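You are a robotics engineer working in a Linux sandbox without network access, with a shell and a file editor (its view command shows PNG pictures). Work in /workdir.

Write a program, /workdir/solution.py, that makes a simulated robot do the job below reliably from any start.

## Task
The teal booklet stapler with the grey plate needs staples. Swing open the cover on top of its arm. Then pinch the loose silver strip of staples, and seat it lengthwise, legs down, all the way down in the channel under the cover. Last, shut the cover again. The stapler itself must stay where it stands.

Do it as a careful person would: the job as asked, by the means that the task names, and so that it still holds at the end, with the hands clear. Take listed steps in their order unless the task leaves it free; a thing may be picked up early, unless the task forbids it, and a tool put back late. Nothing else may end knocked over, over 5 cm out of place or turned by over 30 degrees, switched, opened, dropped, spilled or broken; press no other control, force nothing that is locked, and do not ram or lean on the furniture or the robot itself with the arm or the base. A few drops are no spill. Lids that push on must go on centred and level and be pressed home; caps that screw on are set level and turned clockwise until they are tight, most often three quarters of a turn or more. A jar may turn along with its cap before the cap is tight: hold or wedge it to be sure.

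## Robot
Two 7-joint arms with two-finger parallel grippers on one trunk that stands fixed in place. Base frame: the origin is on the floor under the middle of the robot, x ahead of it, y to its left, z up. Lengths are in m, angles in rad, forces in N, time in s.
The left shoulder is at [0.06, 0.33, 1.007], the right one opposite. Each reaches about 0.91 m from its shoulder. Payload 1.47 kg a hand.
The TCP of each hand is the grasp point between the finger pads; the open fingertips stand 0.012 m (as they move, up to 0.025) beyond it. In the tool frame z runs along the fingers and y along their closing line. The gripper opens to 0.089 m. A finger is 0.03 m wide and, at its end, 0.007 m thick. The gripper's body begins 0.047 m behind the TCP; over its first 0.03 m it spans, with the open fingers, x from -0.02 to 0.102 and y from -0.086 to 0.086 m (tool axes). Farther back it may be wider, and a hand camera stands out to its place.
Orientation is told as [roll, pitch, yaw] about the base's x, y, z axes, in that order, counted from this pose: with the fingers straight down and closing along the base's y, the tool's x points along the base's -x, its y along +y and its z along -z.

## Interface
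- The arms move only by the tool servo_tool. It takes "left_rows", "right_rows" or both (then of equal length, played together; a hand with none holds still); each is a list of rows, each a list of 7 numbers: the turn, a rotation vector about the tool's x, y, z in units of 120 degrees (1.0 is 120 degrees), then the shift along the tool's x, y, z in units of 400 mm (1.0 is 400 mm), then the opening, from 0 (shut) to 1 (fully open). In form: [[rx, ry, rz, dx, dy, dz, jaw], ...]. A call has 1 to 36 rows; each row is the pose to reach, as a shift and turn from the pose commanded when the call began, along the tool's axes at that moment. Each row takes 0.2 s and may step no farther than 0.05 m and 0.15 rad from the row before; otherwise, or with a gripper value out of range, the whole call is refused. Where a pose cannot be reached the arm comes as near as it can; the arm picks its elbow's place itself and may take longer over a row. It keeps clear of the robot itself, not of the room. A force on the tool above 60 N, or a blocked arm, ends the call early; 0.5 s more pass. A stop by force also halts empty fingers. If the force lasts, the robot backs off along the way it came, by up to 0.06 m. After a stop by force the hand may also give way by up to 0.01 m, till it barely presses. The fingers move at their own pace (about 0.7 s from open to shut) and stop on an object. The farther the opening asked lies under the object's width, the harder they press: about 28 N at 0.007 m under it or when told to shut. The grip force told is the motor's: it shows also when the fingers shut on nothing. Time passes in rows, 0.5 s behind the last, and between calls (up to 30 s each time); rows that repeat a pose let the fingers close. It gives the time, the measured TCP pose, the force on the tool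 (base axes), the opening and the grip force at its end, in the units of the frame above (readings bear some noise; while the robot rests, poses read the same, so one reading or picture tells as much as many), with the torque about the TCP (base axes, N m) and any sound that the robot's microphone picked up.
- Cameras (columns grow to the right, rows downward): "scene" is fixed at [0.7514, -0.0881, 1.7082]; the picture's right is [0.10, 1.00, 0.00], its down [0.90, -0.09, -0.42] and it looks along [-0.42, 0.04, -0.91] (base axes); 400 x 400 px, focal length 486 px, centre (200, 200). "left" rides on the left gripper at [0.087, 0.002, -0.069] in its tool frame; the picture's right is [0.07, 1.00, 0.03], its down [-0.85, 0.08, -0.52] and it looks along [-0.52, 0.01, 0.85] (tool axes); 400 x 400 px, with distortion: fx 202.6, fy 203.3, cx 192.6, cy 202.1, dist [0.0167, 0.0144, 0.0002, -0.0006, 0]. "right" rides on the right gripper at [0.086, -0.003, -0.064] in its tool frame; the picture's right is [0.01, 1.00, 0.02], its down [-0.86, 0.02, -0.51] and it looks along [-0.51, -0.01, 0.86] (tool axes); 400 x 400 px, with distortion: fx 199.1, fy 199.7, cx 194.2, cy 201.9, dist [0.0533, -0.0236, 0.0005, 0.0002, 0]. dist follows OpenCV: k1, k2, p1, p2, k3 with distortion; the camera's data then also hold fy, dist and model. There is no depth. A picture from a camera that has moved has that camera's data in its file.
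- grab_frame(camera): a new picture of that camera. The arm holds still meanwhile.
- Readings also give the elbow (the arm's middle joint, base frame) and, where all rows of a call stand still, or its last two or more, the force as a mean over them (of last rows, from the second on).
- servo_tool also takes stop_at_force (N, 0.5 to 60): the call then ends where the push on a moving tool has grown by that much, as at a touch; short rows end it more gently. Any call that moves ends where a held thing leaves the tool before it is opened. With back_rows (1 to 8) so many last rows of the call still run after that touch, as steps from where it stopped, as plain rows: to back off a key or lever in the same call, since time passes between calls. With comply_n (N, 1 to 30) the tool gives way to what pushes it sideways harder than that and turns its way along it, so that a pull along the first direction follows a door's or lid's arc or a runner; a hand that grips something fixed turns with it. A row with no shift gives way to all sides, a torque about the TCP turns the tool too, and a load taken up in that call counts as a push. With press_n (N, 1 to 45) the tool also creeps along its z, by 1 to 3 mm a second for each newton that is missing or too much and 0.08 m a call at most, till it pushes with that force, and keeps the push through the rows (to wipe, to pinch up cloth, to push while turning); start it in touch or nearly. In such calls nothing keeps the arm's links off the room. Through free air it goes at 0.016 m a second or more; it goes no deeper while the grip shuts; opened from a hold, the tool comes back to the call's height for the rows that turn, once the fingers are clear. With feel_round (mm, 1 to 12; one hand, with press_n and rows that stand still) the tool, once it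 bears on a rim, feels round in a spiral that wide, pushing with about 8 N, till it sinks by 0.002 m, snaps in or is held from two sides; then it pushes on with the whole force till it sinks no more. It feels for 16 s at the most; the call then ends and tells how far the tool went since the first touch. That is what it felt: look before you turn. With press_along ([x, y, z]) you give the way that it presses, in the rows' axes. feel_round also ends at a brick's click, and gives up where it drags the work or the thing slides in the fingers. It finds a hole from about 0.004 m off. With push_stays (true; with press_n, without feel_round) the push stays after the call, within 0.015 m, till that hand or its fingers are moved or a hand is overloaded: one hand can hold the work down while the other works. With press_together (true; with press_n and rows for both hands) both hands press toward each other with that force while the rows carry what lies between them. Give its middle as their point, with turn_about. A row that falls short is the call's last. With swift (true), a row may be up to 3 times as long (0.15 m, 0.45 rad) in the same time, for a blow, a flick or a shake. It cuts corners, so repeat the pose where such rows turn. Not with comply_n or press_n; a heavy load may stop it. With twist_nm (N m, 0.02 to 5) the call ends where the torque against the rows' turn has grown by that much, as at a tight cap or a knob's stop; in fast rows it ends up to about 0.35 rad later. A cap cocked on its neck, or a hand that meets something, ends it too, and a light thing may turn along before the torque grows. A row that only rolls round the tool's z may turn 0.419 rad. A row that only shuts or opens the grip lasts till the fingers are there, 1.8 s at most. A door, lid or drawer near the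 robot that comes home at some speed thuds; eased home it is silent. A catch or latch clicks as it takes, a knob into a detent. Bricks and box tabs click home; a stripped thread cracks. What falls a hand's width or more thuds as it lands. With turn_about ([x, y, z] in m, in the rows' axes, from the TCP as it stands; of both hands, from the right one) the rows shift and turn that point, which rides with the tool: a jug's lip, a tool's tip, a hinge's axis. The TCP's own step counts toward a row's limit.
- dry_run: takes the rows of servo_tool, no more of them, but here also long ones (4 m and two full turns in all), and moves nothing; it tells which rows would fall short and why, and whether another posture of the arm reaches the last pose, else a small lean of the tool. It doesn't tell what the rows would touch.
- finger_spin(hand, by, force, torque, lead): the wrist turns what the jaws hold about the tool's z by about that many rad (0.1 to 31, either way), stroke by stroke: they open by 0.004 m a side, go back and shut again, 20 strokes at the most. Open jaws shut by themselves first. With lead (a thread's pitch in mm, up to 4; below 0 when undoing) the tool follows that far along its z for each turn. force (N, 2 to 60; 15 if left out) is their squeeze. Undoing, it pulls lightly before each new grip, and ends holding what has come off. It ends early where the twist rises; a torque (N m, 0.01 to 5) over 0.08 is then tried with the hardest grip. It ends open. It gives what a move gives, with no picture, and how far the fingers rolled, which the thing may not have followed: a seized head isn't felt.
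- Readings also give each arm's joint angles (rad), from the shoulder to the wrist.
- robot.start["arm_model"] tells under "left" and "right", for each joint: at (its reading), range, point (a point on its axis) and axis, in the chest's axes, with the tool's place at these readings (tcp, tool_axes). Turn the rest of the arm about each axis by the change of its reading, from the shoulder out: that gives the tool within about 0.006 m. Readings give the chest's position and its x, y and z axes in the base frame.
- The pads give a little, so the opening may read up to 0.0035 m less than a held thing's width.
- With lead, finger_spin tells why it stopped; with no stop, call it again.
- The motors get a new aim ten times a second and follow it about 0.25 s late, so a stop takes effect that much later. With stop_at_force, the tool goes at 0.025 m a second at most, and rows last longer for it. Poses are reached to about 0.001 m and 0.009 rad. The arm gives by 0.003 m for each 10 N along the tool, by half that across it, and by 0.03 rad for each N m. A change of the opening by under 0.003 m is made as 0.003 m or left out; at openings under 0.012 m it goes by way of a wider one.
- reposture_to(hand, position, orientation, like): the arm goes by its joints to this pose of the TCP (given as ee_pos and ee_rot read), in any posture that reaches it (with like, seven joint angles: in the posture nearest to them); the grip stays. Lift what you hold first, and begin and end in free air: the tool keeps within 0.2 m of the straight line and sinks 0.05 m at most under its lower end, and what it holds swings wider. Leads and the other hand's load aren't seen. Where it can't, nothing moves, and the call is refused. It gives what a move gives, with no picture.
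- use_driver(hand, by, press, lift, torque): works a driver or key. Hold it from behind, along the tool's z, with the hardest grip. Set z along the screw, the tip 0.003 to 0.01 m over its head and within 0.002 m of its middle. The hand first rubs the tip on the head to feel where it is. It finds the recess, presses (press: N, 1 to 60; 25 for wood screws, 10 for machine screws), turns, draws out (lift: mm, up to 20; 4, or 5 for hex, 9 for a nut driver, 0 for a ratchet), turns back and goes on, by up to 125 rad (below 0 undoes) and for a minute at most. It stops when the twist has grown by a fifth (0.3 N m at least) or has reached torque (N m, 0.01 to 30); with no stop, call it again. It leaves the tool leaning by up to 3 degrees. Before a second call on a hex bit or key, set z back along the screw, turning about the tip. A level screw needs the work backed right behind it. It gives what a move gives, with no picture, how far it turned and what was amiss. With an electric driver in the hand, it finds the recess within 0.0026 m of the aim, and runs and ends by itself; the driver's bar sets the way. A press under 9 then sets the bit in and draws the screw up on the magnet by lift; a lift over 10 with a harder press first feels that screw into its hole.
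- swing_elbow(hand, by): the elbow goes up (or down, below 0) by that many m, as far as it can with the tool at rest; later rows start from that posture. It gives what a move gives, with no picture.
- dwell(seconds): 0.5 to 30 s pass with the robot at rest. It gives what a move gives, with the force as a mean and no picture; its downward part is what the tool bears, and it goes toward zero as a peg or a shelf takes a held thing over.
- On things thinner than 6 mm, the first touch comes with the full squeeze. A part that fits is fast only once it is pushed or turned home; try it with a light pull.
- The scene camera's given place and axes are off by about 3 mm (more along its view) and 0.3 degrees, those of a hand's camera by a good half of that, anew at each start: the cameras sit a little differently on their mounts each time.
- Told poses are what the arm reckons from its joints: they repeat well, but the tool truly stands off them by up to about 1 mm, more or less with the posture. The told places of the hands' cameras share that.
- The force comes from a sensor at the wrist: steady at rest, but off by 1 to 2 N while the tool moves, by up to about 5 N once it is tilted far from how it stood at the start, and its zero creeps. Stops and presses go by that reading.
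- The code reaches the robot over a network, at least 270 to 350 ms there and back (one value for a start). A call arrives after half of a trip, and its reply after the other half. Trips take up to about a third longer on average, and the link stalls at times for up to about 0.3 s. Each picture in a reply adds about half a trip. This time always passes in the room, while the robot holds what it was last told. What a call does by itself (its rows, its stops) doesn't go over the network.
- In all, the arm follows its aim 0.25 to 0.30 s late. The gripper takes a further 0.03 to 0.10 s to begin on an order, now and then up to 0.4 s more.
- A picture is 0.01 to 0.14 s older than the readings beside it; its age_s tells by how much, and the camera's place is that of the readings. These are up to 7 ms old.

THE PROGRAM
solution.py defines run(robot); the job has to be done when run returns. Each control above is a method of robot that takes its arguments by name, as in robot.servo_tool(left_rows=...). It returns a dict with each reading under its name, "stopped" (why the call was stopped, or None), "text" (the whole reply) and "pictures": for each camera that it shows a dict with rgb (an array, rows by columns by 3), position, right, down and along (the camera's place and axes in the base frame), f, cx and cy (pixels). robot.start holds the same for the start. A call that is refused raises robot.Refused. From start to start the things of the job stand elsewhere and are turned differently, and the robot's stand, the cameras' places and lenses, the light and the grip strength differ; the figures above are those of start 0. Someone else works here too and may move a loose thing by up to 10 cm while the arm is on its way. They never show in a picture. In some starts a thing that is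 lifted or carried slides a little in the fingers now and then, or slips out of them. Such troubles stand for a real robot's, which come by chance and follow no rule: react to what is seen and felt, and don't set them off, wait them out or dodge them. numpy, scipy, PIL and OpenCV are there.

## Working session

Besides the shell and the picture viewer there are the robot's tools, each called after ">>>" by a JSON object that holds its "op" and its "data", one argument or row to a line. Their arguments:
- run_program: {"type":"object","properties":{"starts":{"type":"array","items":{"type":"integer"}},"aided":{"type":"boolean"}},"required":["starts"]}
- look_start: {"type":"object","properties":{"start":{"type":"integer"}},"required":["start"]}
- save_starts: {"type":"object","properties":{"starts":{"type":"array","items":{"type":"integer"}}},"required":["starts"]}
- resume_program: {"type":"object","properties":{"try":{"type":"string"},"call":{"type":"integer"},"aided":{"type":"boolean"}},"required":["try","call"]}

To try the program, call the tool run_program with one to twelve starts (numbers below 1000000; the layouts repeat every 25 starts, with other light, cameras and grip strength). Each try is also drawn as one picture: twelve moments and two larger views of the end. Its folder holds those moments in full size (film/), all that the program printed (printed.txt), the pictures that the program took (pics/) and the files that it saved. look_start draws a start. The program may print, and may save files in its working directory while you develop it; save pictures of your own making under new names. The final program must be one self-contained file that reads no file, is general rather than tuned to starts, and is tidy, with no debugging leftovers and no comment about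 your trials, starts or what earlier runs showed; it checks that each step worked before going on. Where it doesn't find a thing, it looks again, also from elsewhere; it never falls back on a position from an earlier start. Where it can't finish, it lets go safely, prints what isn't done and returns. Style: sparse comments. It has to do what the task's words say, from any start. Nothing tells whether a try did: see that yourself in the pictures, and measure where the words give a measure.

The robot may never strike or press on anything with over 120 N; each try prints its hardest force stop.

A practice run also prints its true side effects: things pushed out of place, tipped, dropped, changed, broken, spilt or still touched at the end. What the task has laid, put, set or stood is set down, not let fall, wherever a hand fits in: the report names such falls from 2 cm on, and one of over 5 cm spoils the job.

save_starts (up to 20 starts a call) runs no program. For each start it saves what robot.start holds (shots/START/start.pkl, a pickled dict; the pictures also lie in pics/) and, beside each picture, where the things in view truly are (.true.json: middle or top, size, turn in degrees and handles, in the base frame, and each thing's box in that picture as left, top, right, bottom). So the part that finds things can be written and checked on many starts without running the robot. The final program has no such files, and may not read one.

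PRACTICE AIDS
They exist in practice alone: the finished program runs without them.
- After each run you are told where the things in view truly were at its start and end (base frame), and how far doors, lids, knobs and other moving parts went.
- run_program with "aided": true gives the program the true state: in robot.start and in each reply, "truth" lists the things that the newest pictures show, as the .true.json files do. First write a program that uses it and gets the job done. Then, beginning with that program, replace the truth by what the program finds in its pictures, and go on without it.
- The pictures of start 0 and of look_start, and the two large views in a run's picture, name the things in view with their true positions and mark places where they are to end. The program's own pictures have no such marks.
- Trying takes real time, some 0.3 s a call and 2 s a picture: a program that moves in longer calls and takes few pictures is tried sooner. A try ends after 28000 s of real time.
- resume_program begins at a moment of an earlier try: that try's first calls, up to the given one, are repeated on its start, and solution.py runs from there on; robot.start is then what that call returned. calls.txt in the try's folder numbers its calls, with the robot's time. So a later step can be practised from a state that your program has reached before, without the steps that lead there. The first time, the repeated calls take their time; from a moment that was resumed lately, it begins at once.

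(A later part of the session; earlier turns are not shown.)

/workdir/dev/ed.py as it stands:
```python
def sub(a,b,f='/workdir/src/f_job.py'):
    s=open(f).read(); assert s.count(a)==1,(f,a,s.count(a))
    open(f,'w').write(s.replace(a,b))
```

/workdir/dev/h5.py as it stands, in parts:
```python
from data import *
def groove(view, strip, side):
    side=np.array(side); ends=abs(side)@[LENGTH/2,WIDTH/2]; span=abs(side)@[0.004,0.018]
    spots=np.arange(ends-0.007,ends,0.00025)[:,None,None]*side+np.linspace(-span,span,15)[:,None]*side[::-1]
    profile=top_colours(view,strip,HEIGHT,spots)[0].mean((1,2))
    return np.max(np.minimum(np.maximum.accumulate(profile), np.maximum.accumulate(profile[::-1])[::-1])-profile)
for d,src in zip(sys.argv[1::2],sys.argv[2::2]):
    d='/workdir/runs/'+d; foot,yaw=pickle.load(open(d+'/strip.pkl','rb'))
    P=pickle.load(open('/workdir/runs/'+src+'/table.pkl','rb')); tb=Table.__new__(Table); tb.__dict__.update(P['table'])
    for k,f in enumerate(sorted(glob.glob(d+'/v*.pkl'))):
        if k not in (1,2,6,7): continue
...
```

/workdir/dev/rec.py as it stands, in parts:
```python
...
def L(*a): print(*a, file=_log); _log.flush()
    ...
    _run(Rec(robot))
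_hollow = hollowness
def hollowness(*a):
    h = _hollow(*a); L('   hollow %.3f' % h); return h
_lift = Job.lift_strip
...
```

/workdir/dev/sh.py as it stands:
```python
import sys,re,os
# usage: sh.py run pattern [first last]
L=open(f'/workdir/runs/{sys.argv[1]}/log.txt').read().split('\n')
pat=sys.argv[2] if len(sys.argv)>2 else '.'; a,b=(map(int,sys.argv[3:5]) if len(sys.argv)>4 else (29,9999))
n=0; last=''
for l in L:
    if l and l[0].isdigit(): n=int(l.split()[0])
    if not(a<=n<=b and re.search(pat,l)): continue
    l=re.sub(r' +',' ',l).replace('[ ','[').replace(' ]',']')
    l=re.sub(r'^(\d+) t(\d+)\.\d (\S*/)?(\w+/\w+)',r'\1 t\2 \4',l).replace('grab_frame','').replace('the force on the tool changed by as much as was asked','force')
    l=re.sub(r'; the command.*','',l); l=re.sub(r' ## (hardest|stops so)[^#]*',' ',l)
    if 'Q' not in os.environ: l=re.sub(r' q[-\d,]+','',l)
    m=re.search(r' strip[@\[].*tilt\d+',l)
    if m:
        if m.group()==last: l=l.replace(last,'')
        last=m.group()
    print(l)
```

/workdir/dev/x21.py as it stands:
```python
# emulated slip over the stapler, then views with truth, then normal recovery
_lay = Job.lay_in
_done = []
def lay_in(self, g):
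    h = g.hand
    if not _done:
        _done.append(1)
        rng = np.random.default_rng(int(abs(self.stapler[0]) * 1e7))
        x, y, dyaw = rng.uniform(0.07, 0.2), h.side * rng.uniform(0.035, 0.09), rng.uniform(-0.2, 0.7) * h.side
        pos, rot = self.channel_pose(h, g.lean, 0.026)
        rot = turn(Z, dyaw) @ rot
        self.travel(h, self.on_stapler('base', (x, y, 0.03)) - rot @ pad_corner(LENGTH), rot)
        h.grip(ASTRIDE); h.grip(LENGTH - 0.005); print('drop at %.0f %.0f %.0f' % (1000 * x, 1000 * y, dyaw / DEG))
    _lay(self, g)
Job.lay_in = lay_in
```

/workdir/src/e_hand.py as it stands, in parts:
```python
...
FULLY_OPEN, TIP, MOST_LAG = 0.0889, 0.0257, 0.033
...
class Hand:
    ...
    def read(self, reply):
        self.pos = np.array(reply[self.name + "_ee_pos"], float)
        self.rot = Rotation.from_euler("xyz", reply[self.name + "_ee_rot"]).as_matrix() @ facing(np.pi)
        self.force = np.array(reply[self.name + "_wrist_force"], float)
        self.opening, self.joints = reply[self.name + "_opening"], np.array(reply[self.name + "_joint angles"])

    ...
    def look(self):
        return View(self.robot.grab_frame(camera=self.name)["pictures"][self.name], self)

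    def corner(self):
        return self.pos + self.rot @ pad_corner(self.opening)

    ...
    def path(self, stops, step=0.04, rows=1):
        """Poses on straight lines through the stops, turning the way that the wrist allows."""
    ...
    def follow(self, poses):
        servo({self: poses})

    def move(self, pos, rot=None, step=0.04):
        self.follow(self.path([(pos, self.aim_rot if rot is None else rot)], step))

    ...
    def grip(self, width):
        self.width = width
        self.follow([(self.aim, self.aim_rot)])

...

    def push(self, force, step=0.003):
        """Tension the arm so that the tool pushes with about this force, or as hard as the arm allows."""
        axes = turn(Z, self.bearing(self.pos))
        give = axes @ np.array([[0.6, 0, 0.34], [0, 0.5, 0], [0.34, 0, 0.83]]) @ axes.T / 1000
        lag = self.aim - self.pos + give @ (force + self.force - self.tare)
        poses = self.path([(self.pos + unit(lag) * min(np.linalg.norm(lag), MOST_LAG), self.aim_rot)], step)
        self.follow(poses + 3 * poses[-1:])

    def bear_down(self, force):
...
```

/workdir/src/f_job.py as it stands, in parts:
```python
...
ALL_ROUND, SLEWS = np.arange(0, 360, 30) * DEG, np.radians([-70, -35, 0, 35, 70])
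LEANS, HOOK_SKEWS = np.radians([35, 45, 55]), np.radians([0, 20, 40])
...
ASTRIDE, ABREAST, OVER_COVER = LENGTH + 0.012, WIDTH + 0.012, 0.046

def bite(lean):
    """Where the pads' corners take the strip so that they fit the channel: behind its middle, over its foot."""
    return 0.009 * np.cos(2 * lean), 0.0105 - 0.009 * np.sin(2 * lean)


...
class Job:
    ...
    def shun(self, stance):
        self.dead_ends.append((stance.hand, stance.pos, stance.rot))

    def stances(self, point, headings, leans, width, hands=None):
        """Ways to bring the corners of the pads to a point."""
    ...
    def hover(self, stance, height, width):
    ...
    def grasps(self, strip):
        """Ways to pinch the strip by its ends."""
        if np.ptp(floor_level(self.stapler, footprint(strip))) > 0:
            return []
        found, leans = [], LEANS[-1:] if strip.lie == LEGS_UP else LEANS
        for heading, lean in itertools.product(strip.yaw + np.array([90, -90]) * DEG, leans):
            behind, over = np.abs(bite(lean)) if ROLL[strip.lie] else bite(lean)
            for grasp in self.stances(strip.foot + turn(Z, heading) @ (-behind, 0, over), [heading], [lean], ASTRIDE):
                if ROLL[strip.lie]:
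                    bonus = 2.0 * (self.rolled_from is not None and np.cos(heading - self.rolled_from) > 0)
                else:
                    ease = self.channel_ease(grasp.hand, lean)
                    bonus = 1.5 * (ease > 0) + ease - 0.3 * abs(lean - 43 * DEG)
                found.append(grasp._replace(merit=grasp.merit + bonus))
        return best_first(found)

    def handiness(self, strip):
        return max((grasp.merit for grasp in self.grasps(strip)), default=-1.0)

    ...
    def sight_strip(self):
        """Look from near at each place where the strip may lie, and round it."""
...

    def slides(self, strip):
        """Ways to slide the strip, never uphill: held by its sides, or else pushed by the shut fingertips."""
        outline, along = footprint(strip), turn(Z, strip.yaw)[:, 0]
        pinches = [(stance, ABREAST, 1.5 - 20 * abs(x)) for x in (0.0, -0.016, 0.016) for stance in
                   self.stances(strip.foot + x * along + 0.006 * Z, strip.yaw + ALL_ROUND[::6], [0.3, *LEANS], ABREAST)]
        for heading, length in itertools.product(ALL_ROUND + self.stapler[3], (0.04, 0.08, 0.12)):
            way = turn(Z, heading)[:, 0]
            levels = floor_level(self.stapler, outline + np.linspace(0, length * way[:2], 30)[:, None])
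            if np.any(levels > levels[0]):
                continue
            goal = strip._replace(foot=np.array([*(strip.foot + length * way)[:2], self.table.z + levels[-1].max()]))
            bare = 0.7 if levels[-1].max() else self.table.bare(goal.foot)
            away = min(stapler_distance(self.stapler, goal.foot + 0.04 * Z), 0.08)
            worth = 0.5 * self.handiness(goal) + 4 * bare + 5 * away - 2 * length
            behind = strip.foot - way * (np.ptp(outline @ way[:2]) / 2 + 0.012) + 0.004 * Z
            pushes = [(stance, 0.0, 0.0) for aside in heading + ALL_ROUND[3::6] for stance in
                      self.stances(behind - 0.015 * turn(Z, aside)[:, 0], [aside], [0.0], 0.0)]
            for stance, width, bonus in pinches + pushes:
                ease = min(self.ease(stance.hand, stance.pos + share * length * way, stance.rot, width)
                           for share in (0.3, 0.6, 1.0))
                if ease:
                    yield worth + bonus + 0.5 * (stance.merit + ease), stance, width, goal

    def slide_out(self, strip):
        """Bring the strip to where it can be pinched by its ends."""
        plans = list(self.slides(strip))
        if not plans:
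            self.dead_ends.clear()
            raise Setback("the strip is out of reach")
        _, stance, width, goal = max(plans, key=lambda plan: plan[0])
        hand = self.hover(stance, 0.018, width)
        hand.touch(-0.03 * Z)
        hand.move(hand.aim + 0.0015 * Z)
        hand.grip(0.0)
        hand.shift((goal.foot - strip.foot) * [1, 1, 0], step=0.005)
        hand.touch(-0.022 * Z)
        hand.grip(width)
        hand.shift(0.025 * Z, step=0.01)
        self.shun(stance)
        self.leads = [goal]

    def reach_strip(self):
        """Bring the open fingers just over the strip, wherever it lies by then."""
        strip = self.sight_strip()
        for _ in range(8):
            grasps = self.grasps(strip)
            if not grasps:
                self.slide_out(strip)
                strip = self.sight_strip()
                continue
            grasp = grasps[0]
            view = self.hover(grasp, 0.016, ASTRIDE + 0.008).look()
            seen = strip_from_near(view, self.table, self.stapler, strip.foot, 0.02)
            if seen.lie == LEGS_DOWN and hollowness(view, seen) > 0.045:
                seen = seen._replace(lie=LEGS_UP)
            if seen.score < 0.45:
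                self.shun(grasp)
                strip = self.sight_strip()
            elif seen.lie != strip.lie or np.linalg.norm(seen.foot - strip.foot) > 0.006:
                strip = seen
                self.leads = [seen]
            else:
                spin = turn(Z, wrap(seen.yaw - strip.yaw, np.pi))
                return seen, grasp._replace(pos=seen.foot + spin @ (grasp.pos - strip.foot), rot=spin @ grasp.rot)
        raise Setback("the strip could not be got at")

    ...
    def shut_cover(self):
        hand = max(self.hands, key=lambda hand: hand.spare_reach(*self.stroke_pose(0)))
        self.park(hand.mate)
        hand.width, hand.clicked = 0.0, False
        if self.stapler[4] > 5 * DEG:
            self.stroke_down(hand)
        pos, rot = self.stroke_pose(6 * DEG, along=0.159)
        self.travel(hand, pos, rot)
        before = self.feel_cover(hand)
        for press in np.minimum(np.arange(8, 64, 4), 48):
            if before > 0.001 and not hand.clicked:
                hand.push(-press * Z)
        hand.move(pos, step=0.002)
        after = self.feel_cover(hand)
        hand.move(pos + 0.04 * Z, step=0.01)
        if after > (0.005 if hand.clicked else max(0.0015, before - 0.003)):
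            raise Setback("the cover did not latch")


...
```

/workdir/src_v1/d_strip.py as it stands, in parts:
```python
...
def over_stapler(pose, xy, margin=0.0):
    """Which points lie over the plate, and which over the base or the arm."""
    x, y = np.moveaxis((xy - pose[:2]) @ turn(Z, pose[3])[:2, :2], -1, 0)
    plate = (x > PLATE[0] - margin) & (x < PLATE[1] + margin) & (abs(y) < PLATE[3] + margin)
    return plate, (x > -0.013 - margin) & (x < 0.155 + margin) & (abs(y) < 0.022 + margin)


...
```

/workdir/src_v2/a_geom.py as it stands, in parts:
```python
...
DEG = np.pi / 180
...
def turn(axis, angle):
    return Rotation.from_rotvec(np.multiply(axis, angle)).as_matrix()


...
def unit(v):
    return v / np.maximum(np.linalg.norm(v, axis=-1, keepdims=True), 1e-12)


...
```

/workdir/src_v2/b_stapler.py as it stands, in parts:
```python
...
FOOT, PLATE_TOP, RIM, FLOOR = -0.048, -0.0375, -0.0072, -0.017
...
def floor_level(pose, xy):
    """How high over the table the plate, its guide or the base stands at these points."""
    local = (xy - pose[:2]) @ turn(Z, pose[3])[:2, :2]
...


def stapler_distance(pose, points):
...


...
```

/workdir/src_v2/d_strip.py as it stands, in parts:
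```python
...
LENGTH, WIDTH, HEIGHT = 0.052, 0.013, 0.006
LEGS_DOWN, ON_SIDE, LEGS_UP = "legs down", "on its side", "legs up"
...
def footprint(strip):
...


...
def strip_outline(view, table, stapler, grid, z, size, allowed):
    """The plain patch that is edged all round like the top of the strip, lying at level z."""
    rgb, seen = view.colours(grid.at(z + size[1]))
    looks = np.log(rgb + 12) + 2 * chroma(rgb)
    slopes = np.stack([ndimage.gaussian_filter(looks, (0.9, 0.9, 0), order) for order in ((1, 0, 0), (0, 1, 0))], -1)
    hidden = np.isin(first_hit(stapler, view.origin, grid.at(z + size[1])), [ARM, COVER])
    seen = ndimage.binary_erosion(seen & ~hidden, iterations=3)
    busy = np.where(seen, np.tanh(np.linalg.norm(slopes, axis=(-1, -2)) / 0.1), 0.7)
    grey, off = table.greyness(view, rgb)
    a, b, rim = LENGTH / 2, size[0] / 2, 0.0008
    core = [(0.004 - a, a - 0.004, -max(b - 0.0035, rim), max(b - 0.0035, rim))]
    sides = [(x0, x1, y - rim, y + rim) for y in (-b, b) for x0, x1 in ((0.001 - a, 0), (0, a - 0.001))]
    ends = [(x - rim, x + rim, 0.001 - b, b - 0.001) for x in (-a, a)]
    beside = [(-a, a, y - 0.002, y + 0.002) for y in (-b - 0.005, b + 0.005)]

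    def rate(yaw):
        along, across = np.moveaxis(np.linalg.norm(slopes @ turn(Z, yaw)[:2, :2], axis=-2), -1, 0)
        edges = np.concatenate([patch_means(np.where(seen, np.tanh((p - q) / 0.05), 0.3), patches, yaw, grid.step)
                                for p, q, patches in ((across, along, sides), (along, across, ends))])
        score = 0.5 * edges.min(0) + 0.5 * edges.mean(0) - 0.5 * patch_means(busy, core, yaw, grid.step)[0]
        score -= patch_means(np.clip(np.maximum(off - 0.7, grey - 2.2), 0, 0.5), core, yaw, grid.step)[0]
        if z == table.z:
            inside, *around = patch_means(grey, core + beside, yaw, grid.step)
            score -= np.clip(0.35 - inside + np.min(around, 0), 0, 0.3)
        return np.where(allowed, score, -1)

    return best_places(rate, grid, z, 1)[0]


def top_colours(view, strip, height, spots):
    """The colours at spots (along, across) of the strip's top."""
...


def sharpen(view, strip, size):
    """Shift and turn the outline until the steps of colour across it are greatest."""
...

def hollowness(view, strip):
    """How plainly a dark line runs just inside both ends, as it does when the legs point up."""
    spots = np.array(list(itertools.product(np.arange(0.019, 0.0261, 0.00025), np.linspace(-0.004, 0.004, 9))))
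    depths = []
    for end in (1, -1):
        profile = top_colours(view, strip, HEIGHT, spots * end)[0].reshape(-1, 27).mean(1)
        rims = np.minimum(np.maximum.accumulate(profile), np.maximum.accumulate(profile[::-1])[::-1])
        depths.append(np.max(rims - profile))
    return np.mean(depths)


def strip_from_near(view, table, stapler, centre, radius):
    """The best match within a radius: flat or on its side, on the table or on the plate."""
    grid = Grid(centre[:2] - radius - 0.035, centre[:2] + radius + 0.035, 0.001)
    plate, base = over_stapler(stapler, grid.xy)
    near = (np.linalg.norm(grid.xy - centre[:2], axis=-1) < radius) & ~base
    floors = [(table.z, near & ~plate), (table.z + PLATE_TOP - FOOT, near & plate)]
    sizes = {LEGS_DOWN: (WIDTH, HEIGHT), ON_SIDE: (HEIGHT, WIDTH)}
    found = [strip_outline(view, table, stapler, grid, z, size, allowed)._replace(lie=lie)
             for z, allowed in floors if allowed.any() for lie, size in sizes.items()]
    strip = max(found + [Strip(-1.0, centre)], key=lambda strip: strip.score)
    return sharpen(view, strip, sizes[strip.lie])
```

```bash
cd /workdir/dev && python - <<'E'
from ed import sub
f='/workdir/src/d_strip.py'
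sub('''    beside = [(-a, a, y - 0.002, y + 0.002) for y in (-b - 0.005, b + 0.005)]
''','''    beside = [(-a, a, y - 0.002, y + 0.002) for y in (-b - 0.005, b + 0.005)]
    by_the_guide = (grid.xy - stapler[:2]) @ turn(Z, stapler[3])[:2, 0] < 0.13
''',f)
sub('''            score -= np.clip(0.35 - inside + np.min(around, 0), 0, 0.3)
''','''            score -= np.clip(0.35 - inside + np.min(around, 0), 0, 0.3)
        else:
            # On the plate the strip's edges are faint, and those of the guide pass for them.
            score = 2.5 * score - 0.25 - 0.7 * by_the_guide * (abs(np.cos(yaw - stapler[3])) < 0.3)
''',f)
sub("(table.z + PLATE_TOP - FOOT, near & plate)]","(table.z + PLATE_TOP - FOOT, near & over_stapler(stapler, grid.xy, -0.003)[0])]",f)
s=open(f).read()
a=s.index("def hollowness"); b=s.index("def strip_from_near")
s=s[:a]+'''def groove(view, strip, side):
    """How plainly a dark line runs just inside one side of the strip, as it does when the legs point up."""
    edge, span = np.abs(side) @ [[LENGTH / 2, 0.004], [WIDTH / 2, 0.018]]
    spots = np.linspace(edge - 0.007, edge, 29)[:, None, None] * side + np.linspace(-span, span, 15)[:, None] * side[::-1]
    profile = top_colours(view, strip, HEIGHT, spots)[0].mean((1, 2))
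    return np.max(np.minimum(np.maximum.accumulate(profile), np.maximum.accumulate(profile[::-1])[::-1]) - profile)


'''+s[b:]
open(f,'w').write(s)

sub('''        if np.ptp(floor_level(self.stapler, footprint(strip))) > 0:
            return []
''','''        if np.ptp(floor_level(self.stapler, strip.foot[:2] + np.outer((-0.035, 0.035), turn(Z, strip.yaw)[:2, 0]))):
            return []
''')
s=open('/workdir/src/f_job.py').read()
a=s.index("    def slides(self, strip):"); b=s.index("    def slide_out")
s=s[:a]+'''    def purchases(self, strip):
        """Ways to move the strip sideways: merit, stance, opening, and the way that it is pushed, if any."""
        axes = turn(Z, strip.yaw)
        for (x, y, heading, width, merit), end, side in itertools.product(PURCHASES, (1, -1), (1, -1)):
            push = axes @ (-end * (x > LENGTH / 2), -side * (y > 0), 0)
            spot, headings = strip.foot + axes @ (end * x, side * y, 0.006), strip.yaw + heading + ALL_ROUND[::6]
            for stance in self.stances(spot, headings, [0.3, *LEANS], width)[:2]:
                yield merit + 0.5 * stance.merit, stance, width, push

    def slides(self, strip):
        """Plans to slide the strip, never uphill."""
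        purchases = list(self.purchases(strip))
        for heading, length in itertools.product(ALL_ROUND + self.stapler[3], (0.04, 0.08, 0.12)):
            shift = length * turn(Z, heading)[:, 0]
            levels = floor_level(self.stapler, footprint(strip) + np.linspace(0, shift[:2], 30)[:, None])
            if np.any(levels > levels[0]):
                continue
            goal = strip._replace(foot=np.array([*(strip.foot + shift)[:2], self.table.z + levels[-1].max()]))
            bare = 0.7 if levels[-1].max() else self.table.bare(goal.foot)
            away = min(stapler_distance(self.stapler, goal.foot + 0.04 * Z), 0.08)
            worth = 0.5 * self.handiness(goal) + 4 * bare + 5 * away - 2 * length
            for merit, stance, width, push in purchases:
                if push @ shift >= 0.8 * length * push.any():
                    ease = min(self.ease(stance.hand, stance.pos + k / 3 * shift, stance.rot, width) for k in (1, 2, 3))
                    if ease:
                        yield worth + merit + 0.5 * ease, stance, width, goal

'''+s[b:]
open('/workdir/src/f_job.py','w').write(s)
sub('''        hand.move(hand.aim + 0.0015 * Z)
        hand.grip(0.0)
''','''        on_top = not width and hand.corner()[2] > strip.foot[2] + 0.004
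        hand.move(hand.aim + (-0.004 if on_top else 0.0015) * Z)
        hand.grip(0.0)
''')
sub('''

def bite(lean):''','''
# Where fingers can act on the strip: along it, across it, their heading, their opening, and how surely it follows.
PURCHASES = [(0.0, 0.0, 0.0, ABREAST, 2.0), (0.016, 0.0, 0.0, ABREAST, 1.7), (0.0, 0.017, 0.0, 0.0, 1.2),
             (0.0, 0.011, 90 * DEG, 0.0, 1.2), (0.016, 0.011, 90 * DEG, 0.0, 0.8), (0.037, 0.0, 90 * DEG, 0.0, 0.5),
             (0.0, 0.0, 90 * DEG, 0.0, 0.1), (0.016, 0.0, 90 * DEG, 0.0, 0.0)]


def bite(lean):'''[1:])
sub('''            if seen.lie == LEGS_DOWN and hollowness(view, seen) > 0.045:
                seen = seen._replace(lie=LEGS_UP)
            if seen.score < 0.45:
                self.shun(grasp)
                strip = self.sight_strip()
            elif seen.lie != strip.lie''','''            if seen.score < 0.45:
                self.shun(grasp)
                strip = self.sight_strip()
                continue
            if seen.lie == LEGS_DOWN and self.legs_point_up(view, seen, grasp):
                seen = seen._replace(lie=LEGS_UP)
            if seen.lie != strip.lie''')
sub('''    def reach_strip(self):''','''    def legs_point_up(self, view, strip, grasp):
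        """Judge by the strip's ends; in doubt, by a slanting look at its far side."""
        depth = (groove(view, strip, (1, 0)) + groove(view, strip, (-1, 0))) / 2
        hand, width = grasp.hand, grasp.hand.width
        slanting = self.stances(strip.foot + 0.025 * Z, [grasp.heading], [20 * DEG], width, [hand])
        slanting += self.stances(strip.foot + turn(Z, grasp.heading) @ (-0.08, 0, 0.025), [grasp.heading], [45 * DEG],
                                 width, [hand])
        if not (slanting and 0.015 < depth < 0.12):
            return depth > 0.05
        view = self.hover(slanting[0], 0.0, width).look()
        self.hover(grasp, 0.016, width)
        far_side = 0, np.sign(turn(Z, strip.yaw)[:, 1] @ (strip.foot - view.origin))
        return groove(view, sharpen(view, strip, (WIDTH, HEIGHT)), far_side) > 0.09

    def reach_strip(self):''')
f='/workdir/src/e_hand.py'
sub('''    def push(self, force, step=0.003):
        """Tension the arm so that the tool pushes with about this force, or as hard as the arm allows."""''','''    def push(self, force, briefly=False):
        """Tension the arm so that the tool pushes with about this force. It bears a great lag only briefly."""''',f)
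sub('''        poses = self.path([(self.pos + unit(lag) * min(np.linalg.norm(lag), MOST_LAG), self.aim_rot)], step)
        self.follow(poses + 3 * poses[-1:])
''','''        lasting = unit(lag) * min(np.linalg.norm(lag), MOST_LAG)
        self.follow(self.path([(self.pos + by, self.aim_rot) for by in 6 * briefly * [lag] + 4 * [lasting]], step=0.003))
''',f)
sub("hand.push(-press * Z)","hand.push(-press * Z, briefly=press > 28)")
sub("np.minimum(np.arange(8, 64, 4), 48)","np.minimum(np.arange(8, 72, 4), 52)")
sub("""_hollow = hollowness
def hollowness(*a):
    h = _hollow(*a); L('   hollow %.3f' % h); return h""","""_hollow = groove
def groove(*a):
    h = _hollow(*a); L('   groove %.3f' % h, a[2]); return h""",'/workdir/dev/rec.py')
E
cd /workdir; sed -n 1,25p src/f_job.py; cat > dev/x23.py <<'E'
_oc = Job.open_cover
def open_cover(self):
    self.catch_is_stiff = True; _oc(self)
Job.open_cover = open_cover
E
./build.sh dev/rec.py dev/x21.py dev/x23.py
```

```text
# ---------------------------------------------------------------- the job

Stance = collections.namedtuple("Stance", "merit hand heading lean pos rot")
LEVER, WIDE_OPEN, SEAT = 0.14, 96 * DEG, 0.098
ALL_ROUND, SLEWS = np.arange(0, 360, 30) * DEG, np.radians([-70, -35, 0, 35, 70])
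LEANS, HOOK_SKEWS = np.radians([35, 45, 55]), np.radians([0, 20, 40])
HOLDS = list(itertools.product((0.15, 0.178, 0.195), (0.027, 0.04, 0.053, 0.066),
                               np.radians([0, 12]), np.radians([0, 15, 24, 33, 42])))
ROLL = {LEGS_DOWN: 0.0, ON_SIDE: 52 * DEG, LEGS_UP: 77 * DEG}
ASTRIDE, ABREAST, OVER_COVER = LENGTH + 0.012, WIDTH + 0.012, 0.046
# Where fingers can act on the strip: along it, across it, their heading, their opening, and how surely it follows.
PURCHASES = [(0.0, 0.0, 0.0, ABREAST, 2.0), (0.016, 0.0, 0.0, ABREAST, 1.7), (0.0, 0.017, 0.0, 0.0, 1.2),
             (0.0, 0.011, 90 * DEG, 0.0, 1.2), (0.016, 0.011, 90 * DEG, 0.0, 0.8), (0.037, 0.0, 90 * DEG, 0.0, 0.5),
             (0.0, 0.0, 90 * DEG, 0.0, 0.1), (0.016, 0.0, 90 * DEG, 0.0, 0.0)]


def bite(lean):
    """Where the pads' corners take the strip so that they fit the channel: behind its middle, over its foot."""
    return 0.009 * np.cos(2 * lean), 0.0105 - 0.009 * np.sin(2 * lean)


def best_first(stances):
    return sorted(stances, key=lambda stance: -stance.merit)
```

>>> {"op": "run_program", "data": {
  "starts": [307,3,23,16,8,15,17,9],
  "aided": true
}}

```text
start 307: the program ran to its end; ended at 526 s after 291 calls; force stops 0; side effects: none; picture: runs/105_start307/film.png
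truly, at the start (base frame, m): stapler cover middle [0.58, -0.116, 0.854], turned to -0.0 degrees (shut 0.0, open 100.0); strip of staples middle [0.805, -0.081, 0.793], turned 126.0 degrees; stapler magazine top [0.589, -0.115, 0.838], turned 93.0 degrees; can of dog food middle [0.627, 0.166, 0.844], turned -99.0 degrees; stapler arm middle [0.589, -0.115, 0.837], turned to -0.0 degrees (shut 0.0, open 11.0); booklet stapler middle [0.62, -0.114, 0.821], turned 93.0 degrees
truly, at the end (base frame, m): stapler cover middle [0.572, -0.114, 0.854], turned to -0.0 degrees (shut 0.0, open 100.0); strip of staples middle [79.468, 21.705, -100.007], turned -178.0 degrees; stapler magazine top [0.582, -0.113, 0.838], turned 92.0 degrees
truly, parts that move: stapler cover turns from 0 (shut) to 100 (open) degrees: -0 at the start, -0 to 91.9 on the way, -0 at the end; stapler arm turns from 0 (shut) to 11 (open) degrees: -0 at the start, -0 to 10.4 on the way, -0 at the end; postal scale tare button slides from 0 (shut) to 2 (open) mm: -0 at the start, -0 to -0 on the way, -0 at the end; embosser lever turns from 0 (shut) to 20 (open) degrees: -0 at the start, -0 to -0 on the way, -0 at the end; tag punch lever turns from 0 (shut) to 22 (open) degrees: -0 at the start, -0 to -0 on the way, -0 at the end; bag sealer time dial turns from -90 (shut) to 90 (open) degrees: -90 at the start, -90 to -90 on the way, -90 at the end
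drop at 196 -86 -36
The strip slipped from the fingers.
The stapler is loaded and shut.

start 3: the program ran to its end; ended at 379 s after 221 calls; force stops 0; side effects: none; picture: runs/105_start3/film.png
truly, at the start (base frame, m): stapler cover middle [0.502, 0.011, 0.869], turned to -0.0 degrees (shut 0.0, open 100.0); strip of staples middle [0.465, 0.22, 0.808], turned 164.0 degrees; stapler magazine top [0.511, 0.012, 0.852], turned 93.0 degrees; stapler arm middle [0.511, 0.012, 0.851], turned to -0.0 degrees (shut 0.0, open 11.0); tumbler middle [0.555, -0.251, 0.851], turned 178.0 degrees
truly, at the end (base frame, m): stapler cover middle [0.501, 0.011, 0.869], turned to -0.0 degrees (shut 0.0, open 100.0); strip of staples middle [0.456, 0.007, 0.844], turned 180.0 degrees; stapler magazine top [0.511, 0.011, 0.852], turned 93.0 degrees; tumbler middle [0.555, -0.251, 0.851], turned 178.0 degrees
truly, parts that move: stapler cover turns from 0 (shut) to 100 (open) degrees: -0 at the start, -0 to 95.5 on the way, -0 at the end; stapler arm turns from 0 (shut) to 11 (open) degrees: -0 at the start, -0 to -0 on the way, -0 at the end; embosser lever turns from 0 (shut) to 20 (open) degrees: -0 at the start, -0 to -0 on the way, -0 at the end; tag punch lever turns from 0 (shut) to 22 (open) degrees: -0 at the start, -0 to -0 on the way, -0 at the end; postal scale tare button slides from 0 (shut) to 2 (open) mm: -0 at the start, -0 to -0 on the way, -0 at the end
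drop at 161 48 14
The strip slipped from the fingers.
The stapler is loaded and shut.

start 23: the program ran to its end; ended at 962 s after 507 calls; force stops 0; side effects: staples a1 on the floor; picture: runs/105_start23/film.png
truly, at the start (base frame, m): stapler cover middle [0.531, -0.117, 0.857], turned to -0.0 degrees (shut 0.0, open 100.0); strip of staples middle [0.529, 0.092, 0.796], turned 71.0 degrees; stapler magazine top [0.541, -0.118, 0.84], turned 81.0 degrees; stapler arm middle [0.541, -0.118, 0.84], turned to -0.0 degrees (shut 0.0, open 11.0); booklet stapler middle [0.572, -0.123, 0.824], turned 81.0 degrees; book middle [0.65, 0.315, 0.903], turned -49.0 degrees
truly, at the end (base frame, m): stapler cover middle [0.435, -0.102, 0.917], turned to 93.5 degrees (shut 0.0, open 100.0); stapler magazine top [0.541, -0.118, 0.84], turned 81.0 degrees; book middle [0.65, 0.315, 0.903], turned -49.0 degrees
truly, parts that move: stapler cover turns from 0 (shut) to 100 (open) degrees: -0 at the start, -0 to 93.5 on the way, 93.5 at the end; stapler arm turns from 0 (shut) to 11 (open) degrees: -0 at the start, -0 to -0 on the way, -0 at the end; embosser lever turns from 0 (shut) to 20 (open) degrees: -0 at the start, -0 to -0 on the way, -0 at the end; postal scale tare button slides from 0 (shut) to 2 (open) mm: -0 at the start, -0 to -0 on the way, -0 at the end; tag punch lever turns from 0 (shut) to 22 (open) degrees: -0 at the start, -0 to -0 on the way, -0 at the end
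drop at 108 -73 -6
The strip slipped from the fingers.
Could not seat the strip: the strip was not found.
Could not seat the strip: the strip was not found.
Could not seat the strip: the strip was not found.
Could not seat the strip: the strip was not found.
Could not seat the strip: the strip was not found.
Could not seat the strip: the strip was not found.
Not done: seat the strip, shut the cover.

start 16: the program ran to its end; ended at 389 s after 207 calls; force stops 0; side effects: none; picture: runs/105_start16/film.png
truly, at the start (base frame, m): stapler cover middle [0.523, -0.02, 0.878], turned to 11.4 degrees (shut 0.0, open 100.0); strip of staples middle [0.602, 0.312, 0.802], turned 157.0 degrees; stapler magazine top [0.537, -0.019, 0.846], turned 93.0 degrees; stapler arm middle [0.537, -0.019, 0.846], turned to -0.0 degrees (shut 0.0, open 11.0); booklet stapler middle [0.568, -0.018, 0.83], turned 93.0 degrees
truly, at the end (base frame, m): stapler cover middle [0.527, -0.02, 0.863], turned to -0.0 degrees (shut 0.0, open 100.0); strip of staples middle [79.56, 21.284, -99.998], turned -177.0 degrees; stapler magazine top [0.537, -0.019, 0.846], turned 93.0 degrees
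truly, parts that move: stapler cover turns from 0 (shut) to 100 (open) degrees: 11.4 at the start, -0 to 99 on the way, -0 at the end; stapler arm turns from 0 (shut) to 11 (open) degrees: -0 at the start, -0 to -0 on the way, -0 at the end; embosser lever turns from 0 (shut) to 20 (open) degrees: -0 at the start, -0 to -0 on the way, -0 at the end; postal scale tare button slides from 0 (shut) to 2 (open) mm: -0 at the start, -0 to -0 on the way, -0 at the end; tag punch lever turns from 0 (shut) to 22 (open) degrees: -0 at the start, -0 to -0 on the way, -0 at the end
drop at 80 54 -10
The strip slipped from the fingers.
The stapler is loaded and shut.

start 8: the program ran to its end; ended at 641 s after 328 calls; force stops 0; side effects: none; picture: runs/105_start8/film.png
truly, at the start (base frame, m): stapler cover middle [0.572, -0.095, 0.878], turned to 11.0 degrees (shut 0.0, open 100.0); strip of staples middle [0.603, 0.076, 0.803], turned 66.0 degrees; stapler magazine top [0.586, -0.091, 0.847], turned 105.0 degrees; book middle [0.528, -0.359, 0.909], turned 126.0 degrees; stapler arm middle [0.586, -0.091, 0.847], turned to -0.0 degrees (shut 0.0, open 11.0); pot of basil middle [0.538, 0.32, 0.925], turned -57.0 degrees
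truly, at the end (base frame, m): stapler cover middle [0.576, -0.094, 0.864], turned to -0.0 degrees (shut 0.0, open 100.0); strip of staples middle [80.628, 16.667, -99.997], turned -165.0 degrees; stapler magazine top [0.586, -0.091, 0.847], turned 105.0 degrees; book middle [0.528, -0.359, 0.909], turned 126.0 degrees; pot of basil middle [0.538, 0.32, 0.925], turned -57.0 degrees
truly, parts that move: stapler cover turns from 0 (shut) to 100 (open) degrees: 11 at the start, -0 to 97 on the way, -0 at the end; stapler arm turns from 0 (shut) to 11 (open) degrees: -0 at the start, -0 to 5.5 on the way, -0 at the end; embosser lever turns from 0 (shut) to 20 (open) degrees: -0 at the start, -0 to -0 on the way, -0 at the end; postal scale tare button slides from 0 (shut) to 2 (open) mm: -0 at the start, -0 to -0 on the way, -0 at the end; tag punch lever turns from 0 (shut) to 22 (open) degrees: -0 at the start, -0 to -0 on the way, -0 at the end; bag sealer time dial turns from -90 (shut) to 90 (open) degrees: -90 at the start, -90 to -90 on the way, -90 at the end
drop at 107 83 16
The strip slipped from the fingers.
The strip slipped from the fingers.
The stapler is loaded and shut.

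start 15: the program ran to its end; ended at 1390 s after 732 calls; force stops 0; side effects: staples a1 on the floor; picture: runs/105_start15/film.png
truly, at the start (base frame, m): stapler cover middle [0.526, -0.033, 0.867], turned to -0.0 degrees (shut 0.0, open 100.0); strip of staples middle [0.488, 0.298, 0.806], turned 23.0 degrees; stapler magazine top [0.535, -0.033, 0.85], turned 89.0 degrees; can of dog food middle [0.54, 0.196, 0.857], turned 58.0 degrees
truly, at the end (base frame, m): stapler cover middle [0.43, -0.031, 0.927], turned to 91.7 degrees (shut 0.0, open 100.0); strip of staples middle [0.308, 0.492, 0.006], turned -73.0 degrees; stapler magazine top [0.535, -0.032, 0.85], turned 89.0 degrees; can of dog food middle [0.54, 0.196, 0.857], turned 58.0 degrees
truly, parts that move: stapler cover turns from 0 (shut) to 100 (open) degrees: -0 at the start, -0 to 91.7 on the way, 91.7 at the end; stapler arm turns from 0 (shut) to 11 (open) degrees: -0 at the start, -0 to -0 on the way, -0 at the end; embosser lever turns from 0 (shut) to 20 (open) degrees: -0 at the start, -0 to -0 on the way, -0 at the end; tag punch lever turns from 0 (shut) to 22 (open) degrees: -0 at the start, -0 to -0 on the way, -0 at the end; postal scale tare button slides from 0 (shut) to 2 (open) mm: -0 at the start, -0 to -0 on the way, -0 at the end; badge press die slides from 0 (shut) to 90 (open) mm: 0 at the start, 0 to 0 on the way, 0 at the end; bag sealer time dial turns from -90 (shut) to 90 (open) degrees: -90 at the start, -90 to -90 on the way, -90 at the end; bag sealer arm turns from 0 (shut) to 20 (open) degrees: -0 at the start, -0 to -0 on the way, -0 at the end
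drop at 83 69 14
The strip slipped from the fingers.
Could not seat the strip: the strip was not found.
Could not seat the strip: the strip was not found.
Could not seat the strip: the strip was not found.
Could not seat the strip: the strip was not found.
Could not seat the strip: the strip was not found.
Could not seat the strip: the strip was not found.
Not done: seat the strip, shut the cover.

start 17: the program ran to its end; ended at 747 s after 453 calls; force stops 0; side effects: none; picture: runs/105_start17/film.png
truly, at the start (base frame, m): stapler cover middle [0.572, -0.078, 0.856], turned to -0.0 degrees (shut 0.0, open 100.0); strip of staples middle [0.774, -0.047, 0.795], turned 103.0 degrees; stapler magazine top [0.582, -0.079, 0.84], turned 89.0 degrees; cream cleanser flip lid middle [0.556, 0.211, 1.003], turned to -0.0 degrees (shut 0.0, open 150.0); cream cleanser middle [0.556, 0.211, 0.895], turned -93.0 degrees; stapler arm middle [0.582, -0.079, 0.839], turned to -0.0 degrees (shut 0.0, open 11.0)
truly, at the end (base frame, m): stapler cover middle [0.572, -0.078, 0.856], turned to -0.0 degrees (shut 0.0, open 100.0); strip of staples middle [0.526, -0.079, 0.832], turned 179.0 degrees; stapler magazine top [0.582, -0.079, 0.84], turned 89.0 degrees; cream cleanser flip lid middle [0.556, 0.211, 1.003], turned to -0.0 degrees (shut 0.0, open 150.0); cream cleanser middle [0.556, 0.211, 0.895], turned -93.0 degrees; can of dog food middle [0.629, -0.282, 0.846], turned 53.0 degrees
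truly, parts that move: stapler cover turns from 0 (shut) to 100 (open) degrees: -0 at the start, -0 to 97.8 on the way, -0 at the end; cream cleanser flip lid turns from 0 (shut) to 150 (open) degrees: -0 at the start, -0 to -0 on the way, -0 at the end; stapler arm turns from 0 (shut) to 11 (open) degrees: -0 at the start, -0 to -0 on the way, -0 at the end; postal scale tare button slides from 0 (shut) to 2 (open) mm: -0 at the start, -0 to -0 on the way, -0 at the end; tag punch lever turns from 0 (shut) to 22 (open) degrees: -0 at the start, -0 to -0 on the way, -0 at the end; embosser lever turns from 0 (shut) to 20 (open) degrees: -0 at the start, -0 to -0 on the way, -0 at the end
Could not open the cover: stopped in row 5 (left hand): the arm was blocked (hand on something outside); the commanded pose is now the measured one.
Could not open the cover: the arm does not reach.
Could not open the cover: the arm does not reach.
drop at 127 -74 -33
The strip slipped from the fingers.
The stapler is loaded and shut.

start 9: the program ran to its end; ended at 436 s after 263 calls; force stops 0; side effects: none; picture: runs/105_start9/film.png
truly, at the start (base frame, m): stapler cover middle [0.575, 0.037, 0.868], turned to -0.0 degrees (shut 0.0, open 100.0); strip of staples middle [0.664, 0.309, 0.807], turned -22.0 degrees; stapler magazine top [0.585, 0.035, 0.851], turned 83.0 degrees; bottle of hardener middle [0.525, 0.199, 0.883], turned -50.0 degrees; stapler arm middle [0.585, 0.035, 0.851], turned to -0.0 degrees (shut 0.0, open 11.0)
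truly, at the end (base frame, m): stapler cover middle [0.575, 0.036, 0.868], turned to -0.0 degrees (shut 0.0, open 100.0); strip of staples middle [78.423, 25.262, -99.993], turned 175.0 degrees; stapler magazine top [0.585, 0.035, 0.851], turned 83.0 degrees; bottle of hardener middle [0.525, 0.199, 0.883], turned -50.0 degrees
truly, parts that move: stapler cover turns from 0 (shut) to 100 (open) degrees: -0 at the start, -0 to 93.9 on the way, -0 at the end; stapler arm turns from 0 (shut) to 11 (open) degrees: -0 at the start, -0 to 1.5 on the way, -0 at the end; embosser lever turns from 0 (shut) to 20 (open) degrees: -0 at the start, -0 to -0 on the way, -0 at the end; postal scale tare button slides from 0 (shut) to 2 (open) mm: -0 at the start, -0 to -0 on the way, -0 at the end; tag punch lever turns from 0 (shut) to 22 (open) degrees: -0 at the start, -0 to -0 on the way, -0 at the end
drop at 131 40 15
The strip slipped from the fingers.
The stapler is loaded and shut.
```

```bash
cd /workdir; for r in 23 15; do echo == $r; python dev/sh.py 105_start$r 'near|PRINT|slide_out/(grip|touch)|/grip|grasp|groove|set_down' 100 330 | grep -v dry_run | cut -c1-150 | head -40 | sed '/not found/q'; done; echo == 17;  Q=1 python dev/sh.py 105_start17 'push|short|PRINT|touch' 30 260 | cut -c1-230 | head -24
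```

```text
== 23
104 t178 swing_up/grip r1 p[398.7 -95.6 988.1] f[1.2 0.5 1.1] op0.0496 cov93 strip[529 92 796] yaw71 tilt0
 near r0.03 0.89 [529. 91.8 794.6] 71 legs down
 near r0.02 0.82 [528.8 92.2 794.6] 71 legs down
 groove 0.012 (1, 0)
 groove 0.002 (-1, 0)
 grasp right merit 3.52 heading -19 lean 45 chan 1.01
140 t237 lift_strip/grip r1 p[524.6 94. 822.1] f[0.7 0.5 1.1] op0.0520 cov94
149 t251 lay_in/grip r1 p[545.6 -199.2 898.9] f[0.7 0.4 -0.9] op0.0640 cov94 strip[542 -169 810] yaw-165 tilt15
150 t252 lay_in/grip r1 p[545.7 -199.2 898.9] f[0.6 0.3 -0.9] op0.0472 cov94 strip[522 -166 804] yaw-162 tilt19
 PRINT drop at 108 -73 -6
 PRINT The strip slipped from the fingers.
 near r0.13 0.57 [522.6 -164.3 794.6] 22 legs down
180 t326 slide_out/touch l31 p[496.7 -174.7 819.8] f[0. 0.4 0.4] op0.0248 cov94 ## stopped in row 29 (left hand): force
182 t328 slide_out/grip l1 p[496.7 -174.7 821.3] f[-0.2 0.2 0.3] op0.0128 cov94 strip[522 -165 805] yaw-160 tilt20
184 t338 slide_out/touch l23 p[420.7 -268.1 808.3] f[-0.2 0.3 0.6] op0.0128 cov94 strip[446 -258 792] yaw-160 tilt20 ## stopped in row 17 (left hand):
185 t340 slide_out/grip l1 p[421.7 -267.7 808.4] f[-0.1 0.2 0.] op0.0248 cov94 strip[182 -266 84] yaw6 tilt141 ## heard: thud
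 near r0.03 0.23 [452.4 -235.1 794.6] 85 legs down
 near r0.13 0.10 [466.2 -157.2 794.6] 84 legs down
 PRINT Could not seat the strip: the strip was not found.
== 15
102 t172 swing_up/grip r1 p[572.8 -32.5 905.5] f[-0.9 -0.7 0.8] op0.0320 cov3 strip[488 298 806] yaw23 tilt0
109 t189 swing_up/grip r1 p[391.5 -30.5 997.3] f[0.1 0.3 0.3] op0.0495 cov92
 near r0.03 0.86 [488.3 297.8 802.8] 23 legs down
 near r0.02 0.79 [487.9 298. 802.8] 22 legs down
 groove 0.005 (1, 0)
 groove 0.022 (-1, 0)
 grasp left merit 3.47 heading -67 lean 45 chan 1.01
141 t239 lift_strip/grip l1 p[485.8 301.8 829.8] f[0.1 0.6 1.] op0.0521 cov92 strip[488 298 806] yaw22 tilt0
147 t248 lay_in/grip l1 p[525.1 42.6 907.2] f[0. 0.6 1.2] op0.0640 cov92 strip[491 40 806] yaw150 tilt0
148 t250 lay_in/grip l1 p[525.1 42.6 907.2] f[0. 0.6 1.3] op0.0472 cov92
 PRINT drop at 83 69 14
 PRINT The strip slipped from the fingers.
 near r0.13 0.86 [491.5 40.1 802.8] 150 legs down
177 t326 slide_out/touch r31 p[480.1 46.3 829.4] f[0.3 0.2 1.] op0.0244 cov92 ## stopped in row 27 (right hand): force
179 t328 slide_out/grip r1 p[480.2 46.3 830.4] f[0.2 0.5 1.] op0.0129 cov92
181 t335 slide_out/touch r23 p[420.9 151.1 830.5] f[0.2 0.6 1.1] op0.0129 cov92 strip[432 144 806] yaw150 tilt0 ## stopped in row 3 (right hand): forc
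182 t337 slide_out/grip r1 p[421. 151. 830.5] f[0.1 0.5 0.7] op0.0248 cov92
 near r0.03 0.74 [431.1 144.4 802.8] 150 legs down
 near r0.02 0.18 [419. 128.8 802.8] 92 legs down
 near r0.03 0.06 [418.1 167.3 802.8] 92 legs down
 near r0.13 0.79 [476.5 77. 802.8] 150 legs down
226 t422 slide_out/touch r31 p[465.5 82.6 829.6] f[0.1 0.5 1.1] op0.0248 cov92 strip[476 76 806] yaw150 tilt0 ## stopped in row 27 (right hand): force
228 t424 slide_out/grip r1 p[465.5 82.6 830.6] f[-0.1 0.5 0.9] op0.0129 cov92
230 t430 slide_out/touch r23 p[396. 123.4 830.3] f[0.4 0.6 0.7] op0.0129 cov92 strip[407 117 805] yaw150 tilt1 ## stopped in row 3 (right hand): force
231 t431 slide_out/grip r1 p[396. 123.5 830.6] f[0.2 0.5 0.6] op0.0248 cov92 strip[334 309 37] yaw97 tilt88 ## heard: thud
 near r0.03 0.16 [420.7 108.3 802.8] 92 on its side
 near r0.13 0.15 [395.3 114.3 802.8] 92 legs down
 PRINT Could not seat the strip: the strip was not found.
== 17
40 t63 hold_plate/touch r13 p[689.4 -107.9 828.2] f[0.2 -0.1 0.6] op0.0000 q27,48,-12,70,10,63,31 cov-0 strip[774 -47 795] yaw103 tilt0 ## stopped in row 12 (right hand): force
 PRINT Could not open the cover: stopped in row 5 (left hand): the arm was blocked (hand on something outside)
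109 t172 hold_plate/touch r13 p[690. -108.1 828.] f[0. 0. 0.6] op0.0000 q27,48,-12,70,10,63,31 cov-0 ## stopped in row 12 (right hand): force
133 t201 pry_catch/touch l13 p[647.3 -49.4 855.4] f[0.1 -0.5 0.9] op0.0000 q74,49,-49,111,162,51,-164 cov0 ## stopped in row 7 (left hand): force
134 t203 pull_catch/push r6 p[689.3 -108.6 828.3] f[1.3 0.4 6.8] op0.0000 q27,48,-12,71,10,62,31 cov0 
135 t205 pull_catch/push r6 p[689.2 -108.7 828.3] f[0.3 -0.4 16.2] op0.0000 q27,47,-11,72,10,61,30 cov0 
136 t208 pull_catch/push r8 p[688.9 -108.8 828.3] f[1.1 0.2 30.6] op0.0000 q27,47,-11,73,10,59,30 cov0 
137 t209 pull_catch/push l4 p[647.9 -49.5 855.8] f[0. 0.8 -2.3] op0.0000 q74,49,-49,110,161,51,-164 cov0 
138 t211 pull_catch/push l4 p[647.8 -49.1 856.2] f[1.5 1.3 -3.] op0.0000 q74,49,-49,110,161,51,-164 cov0 
139 t214 pull_catch/push l5 p[648.8 -48.4 858.] f[0.4 0. 1.7] op0.0000 q74,49,-49,110,161,51,-163 cov3 
140 t217 pull_catch/push l7 p[651.6 -51.3 869.3] f[0.1 -0.1 1.8] op0.0000 q74,48,-50,110,160,50,-163 cov3 
171 t259 hold_plate/touch r13 p[690.1 -115.2 829.3] f[-0.3 -0.1 1.2] op0.0000 q21,44,-9,78,25,57,17 cov2 ## stopped in row 11 (right hand): force
177 t268 swing_up/travel dry_run cov2 ## left hand would fall short: row 5, 6, 7, 8, 9 (row 5: the arm would meet the other arm; short by 0.02 m and 0.0 rad; another posture of the arm reaches the last pose)
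 PRINT Could not open the cover: the arm does not reach.
230 t350 hold_plate/touch r13 p[689.9 -115.1 829.4] f[-0.1 -0.6 0.9] op0.0000 q13,44,2,79,16,54,22 cov2 ## stopped in row 11 (right hand): force
235 t358 swing_up/travel dry_run cov2 ## left hand would fall short: row 5, 6, 7, 8, 9 (row 5: the arm would meet the other arm; short by 0.009 m and 0.0 rad; another posture of the arm reaches the last pose)
 PRINT Could not open the cover: the arm does not reach.
```

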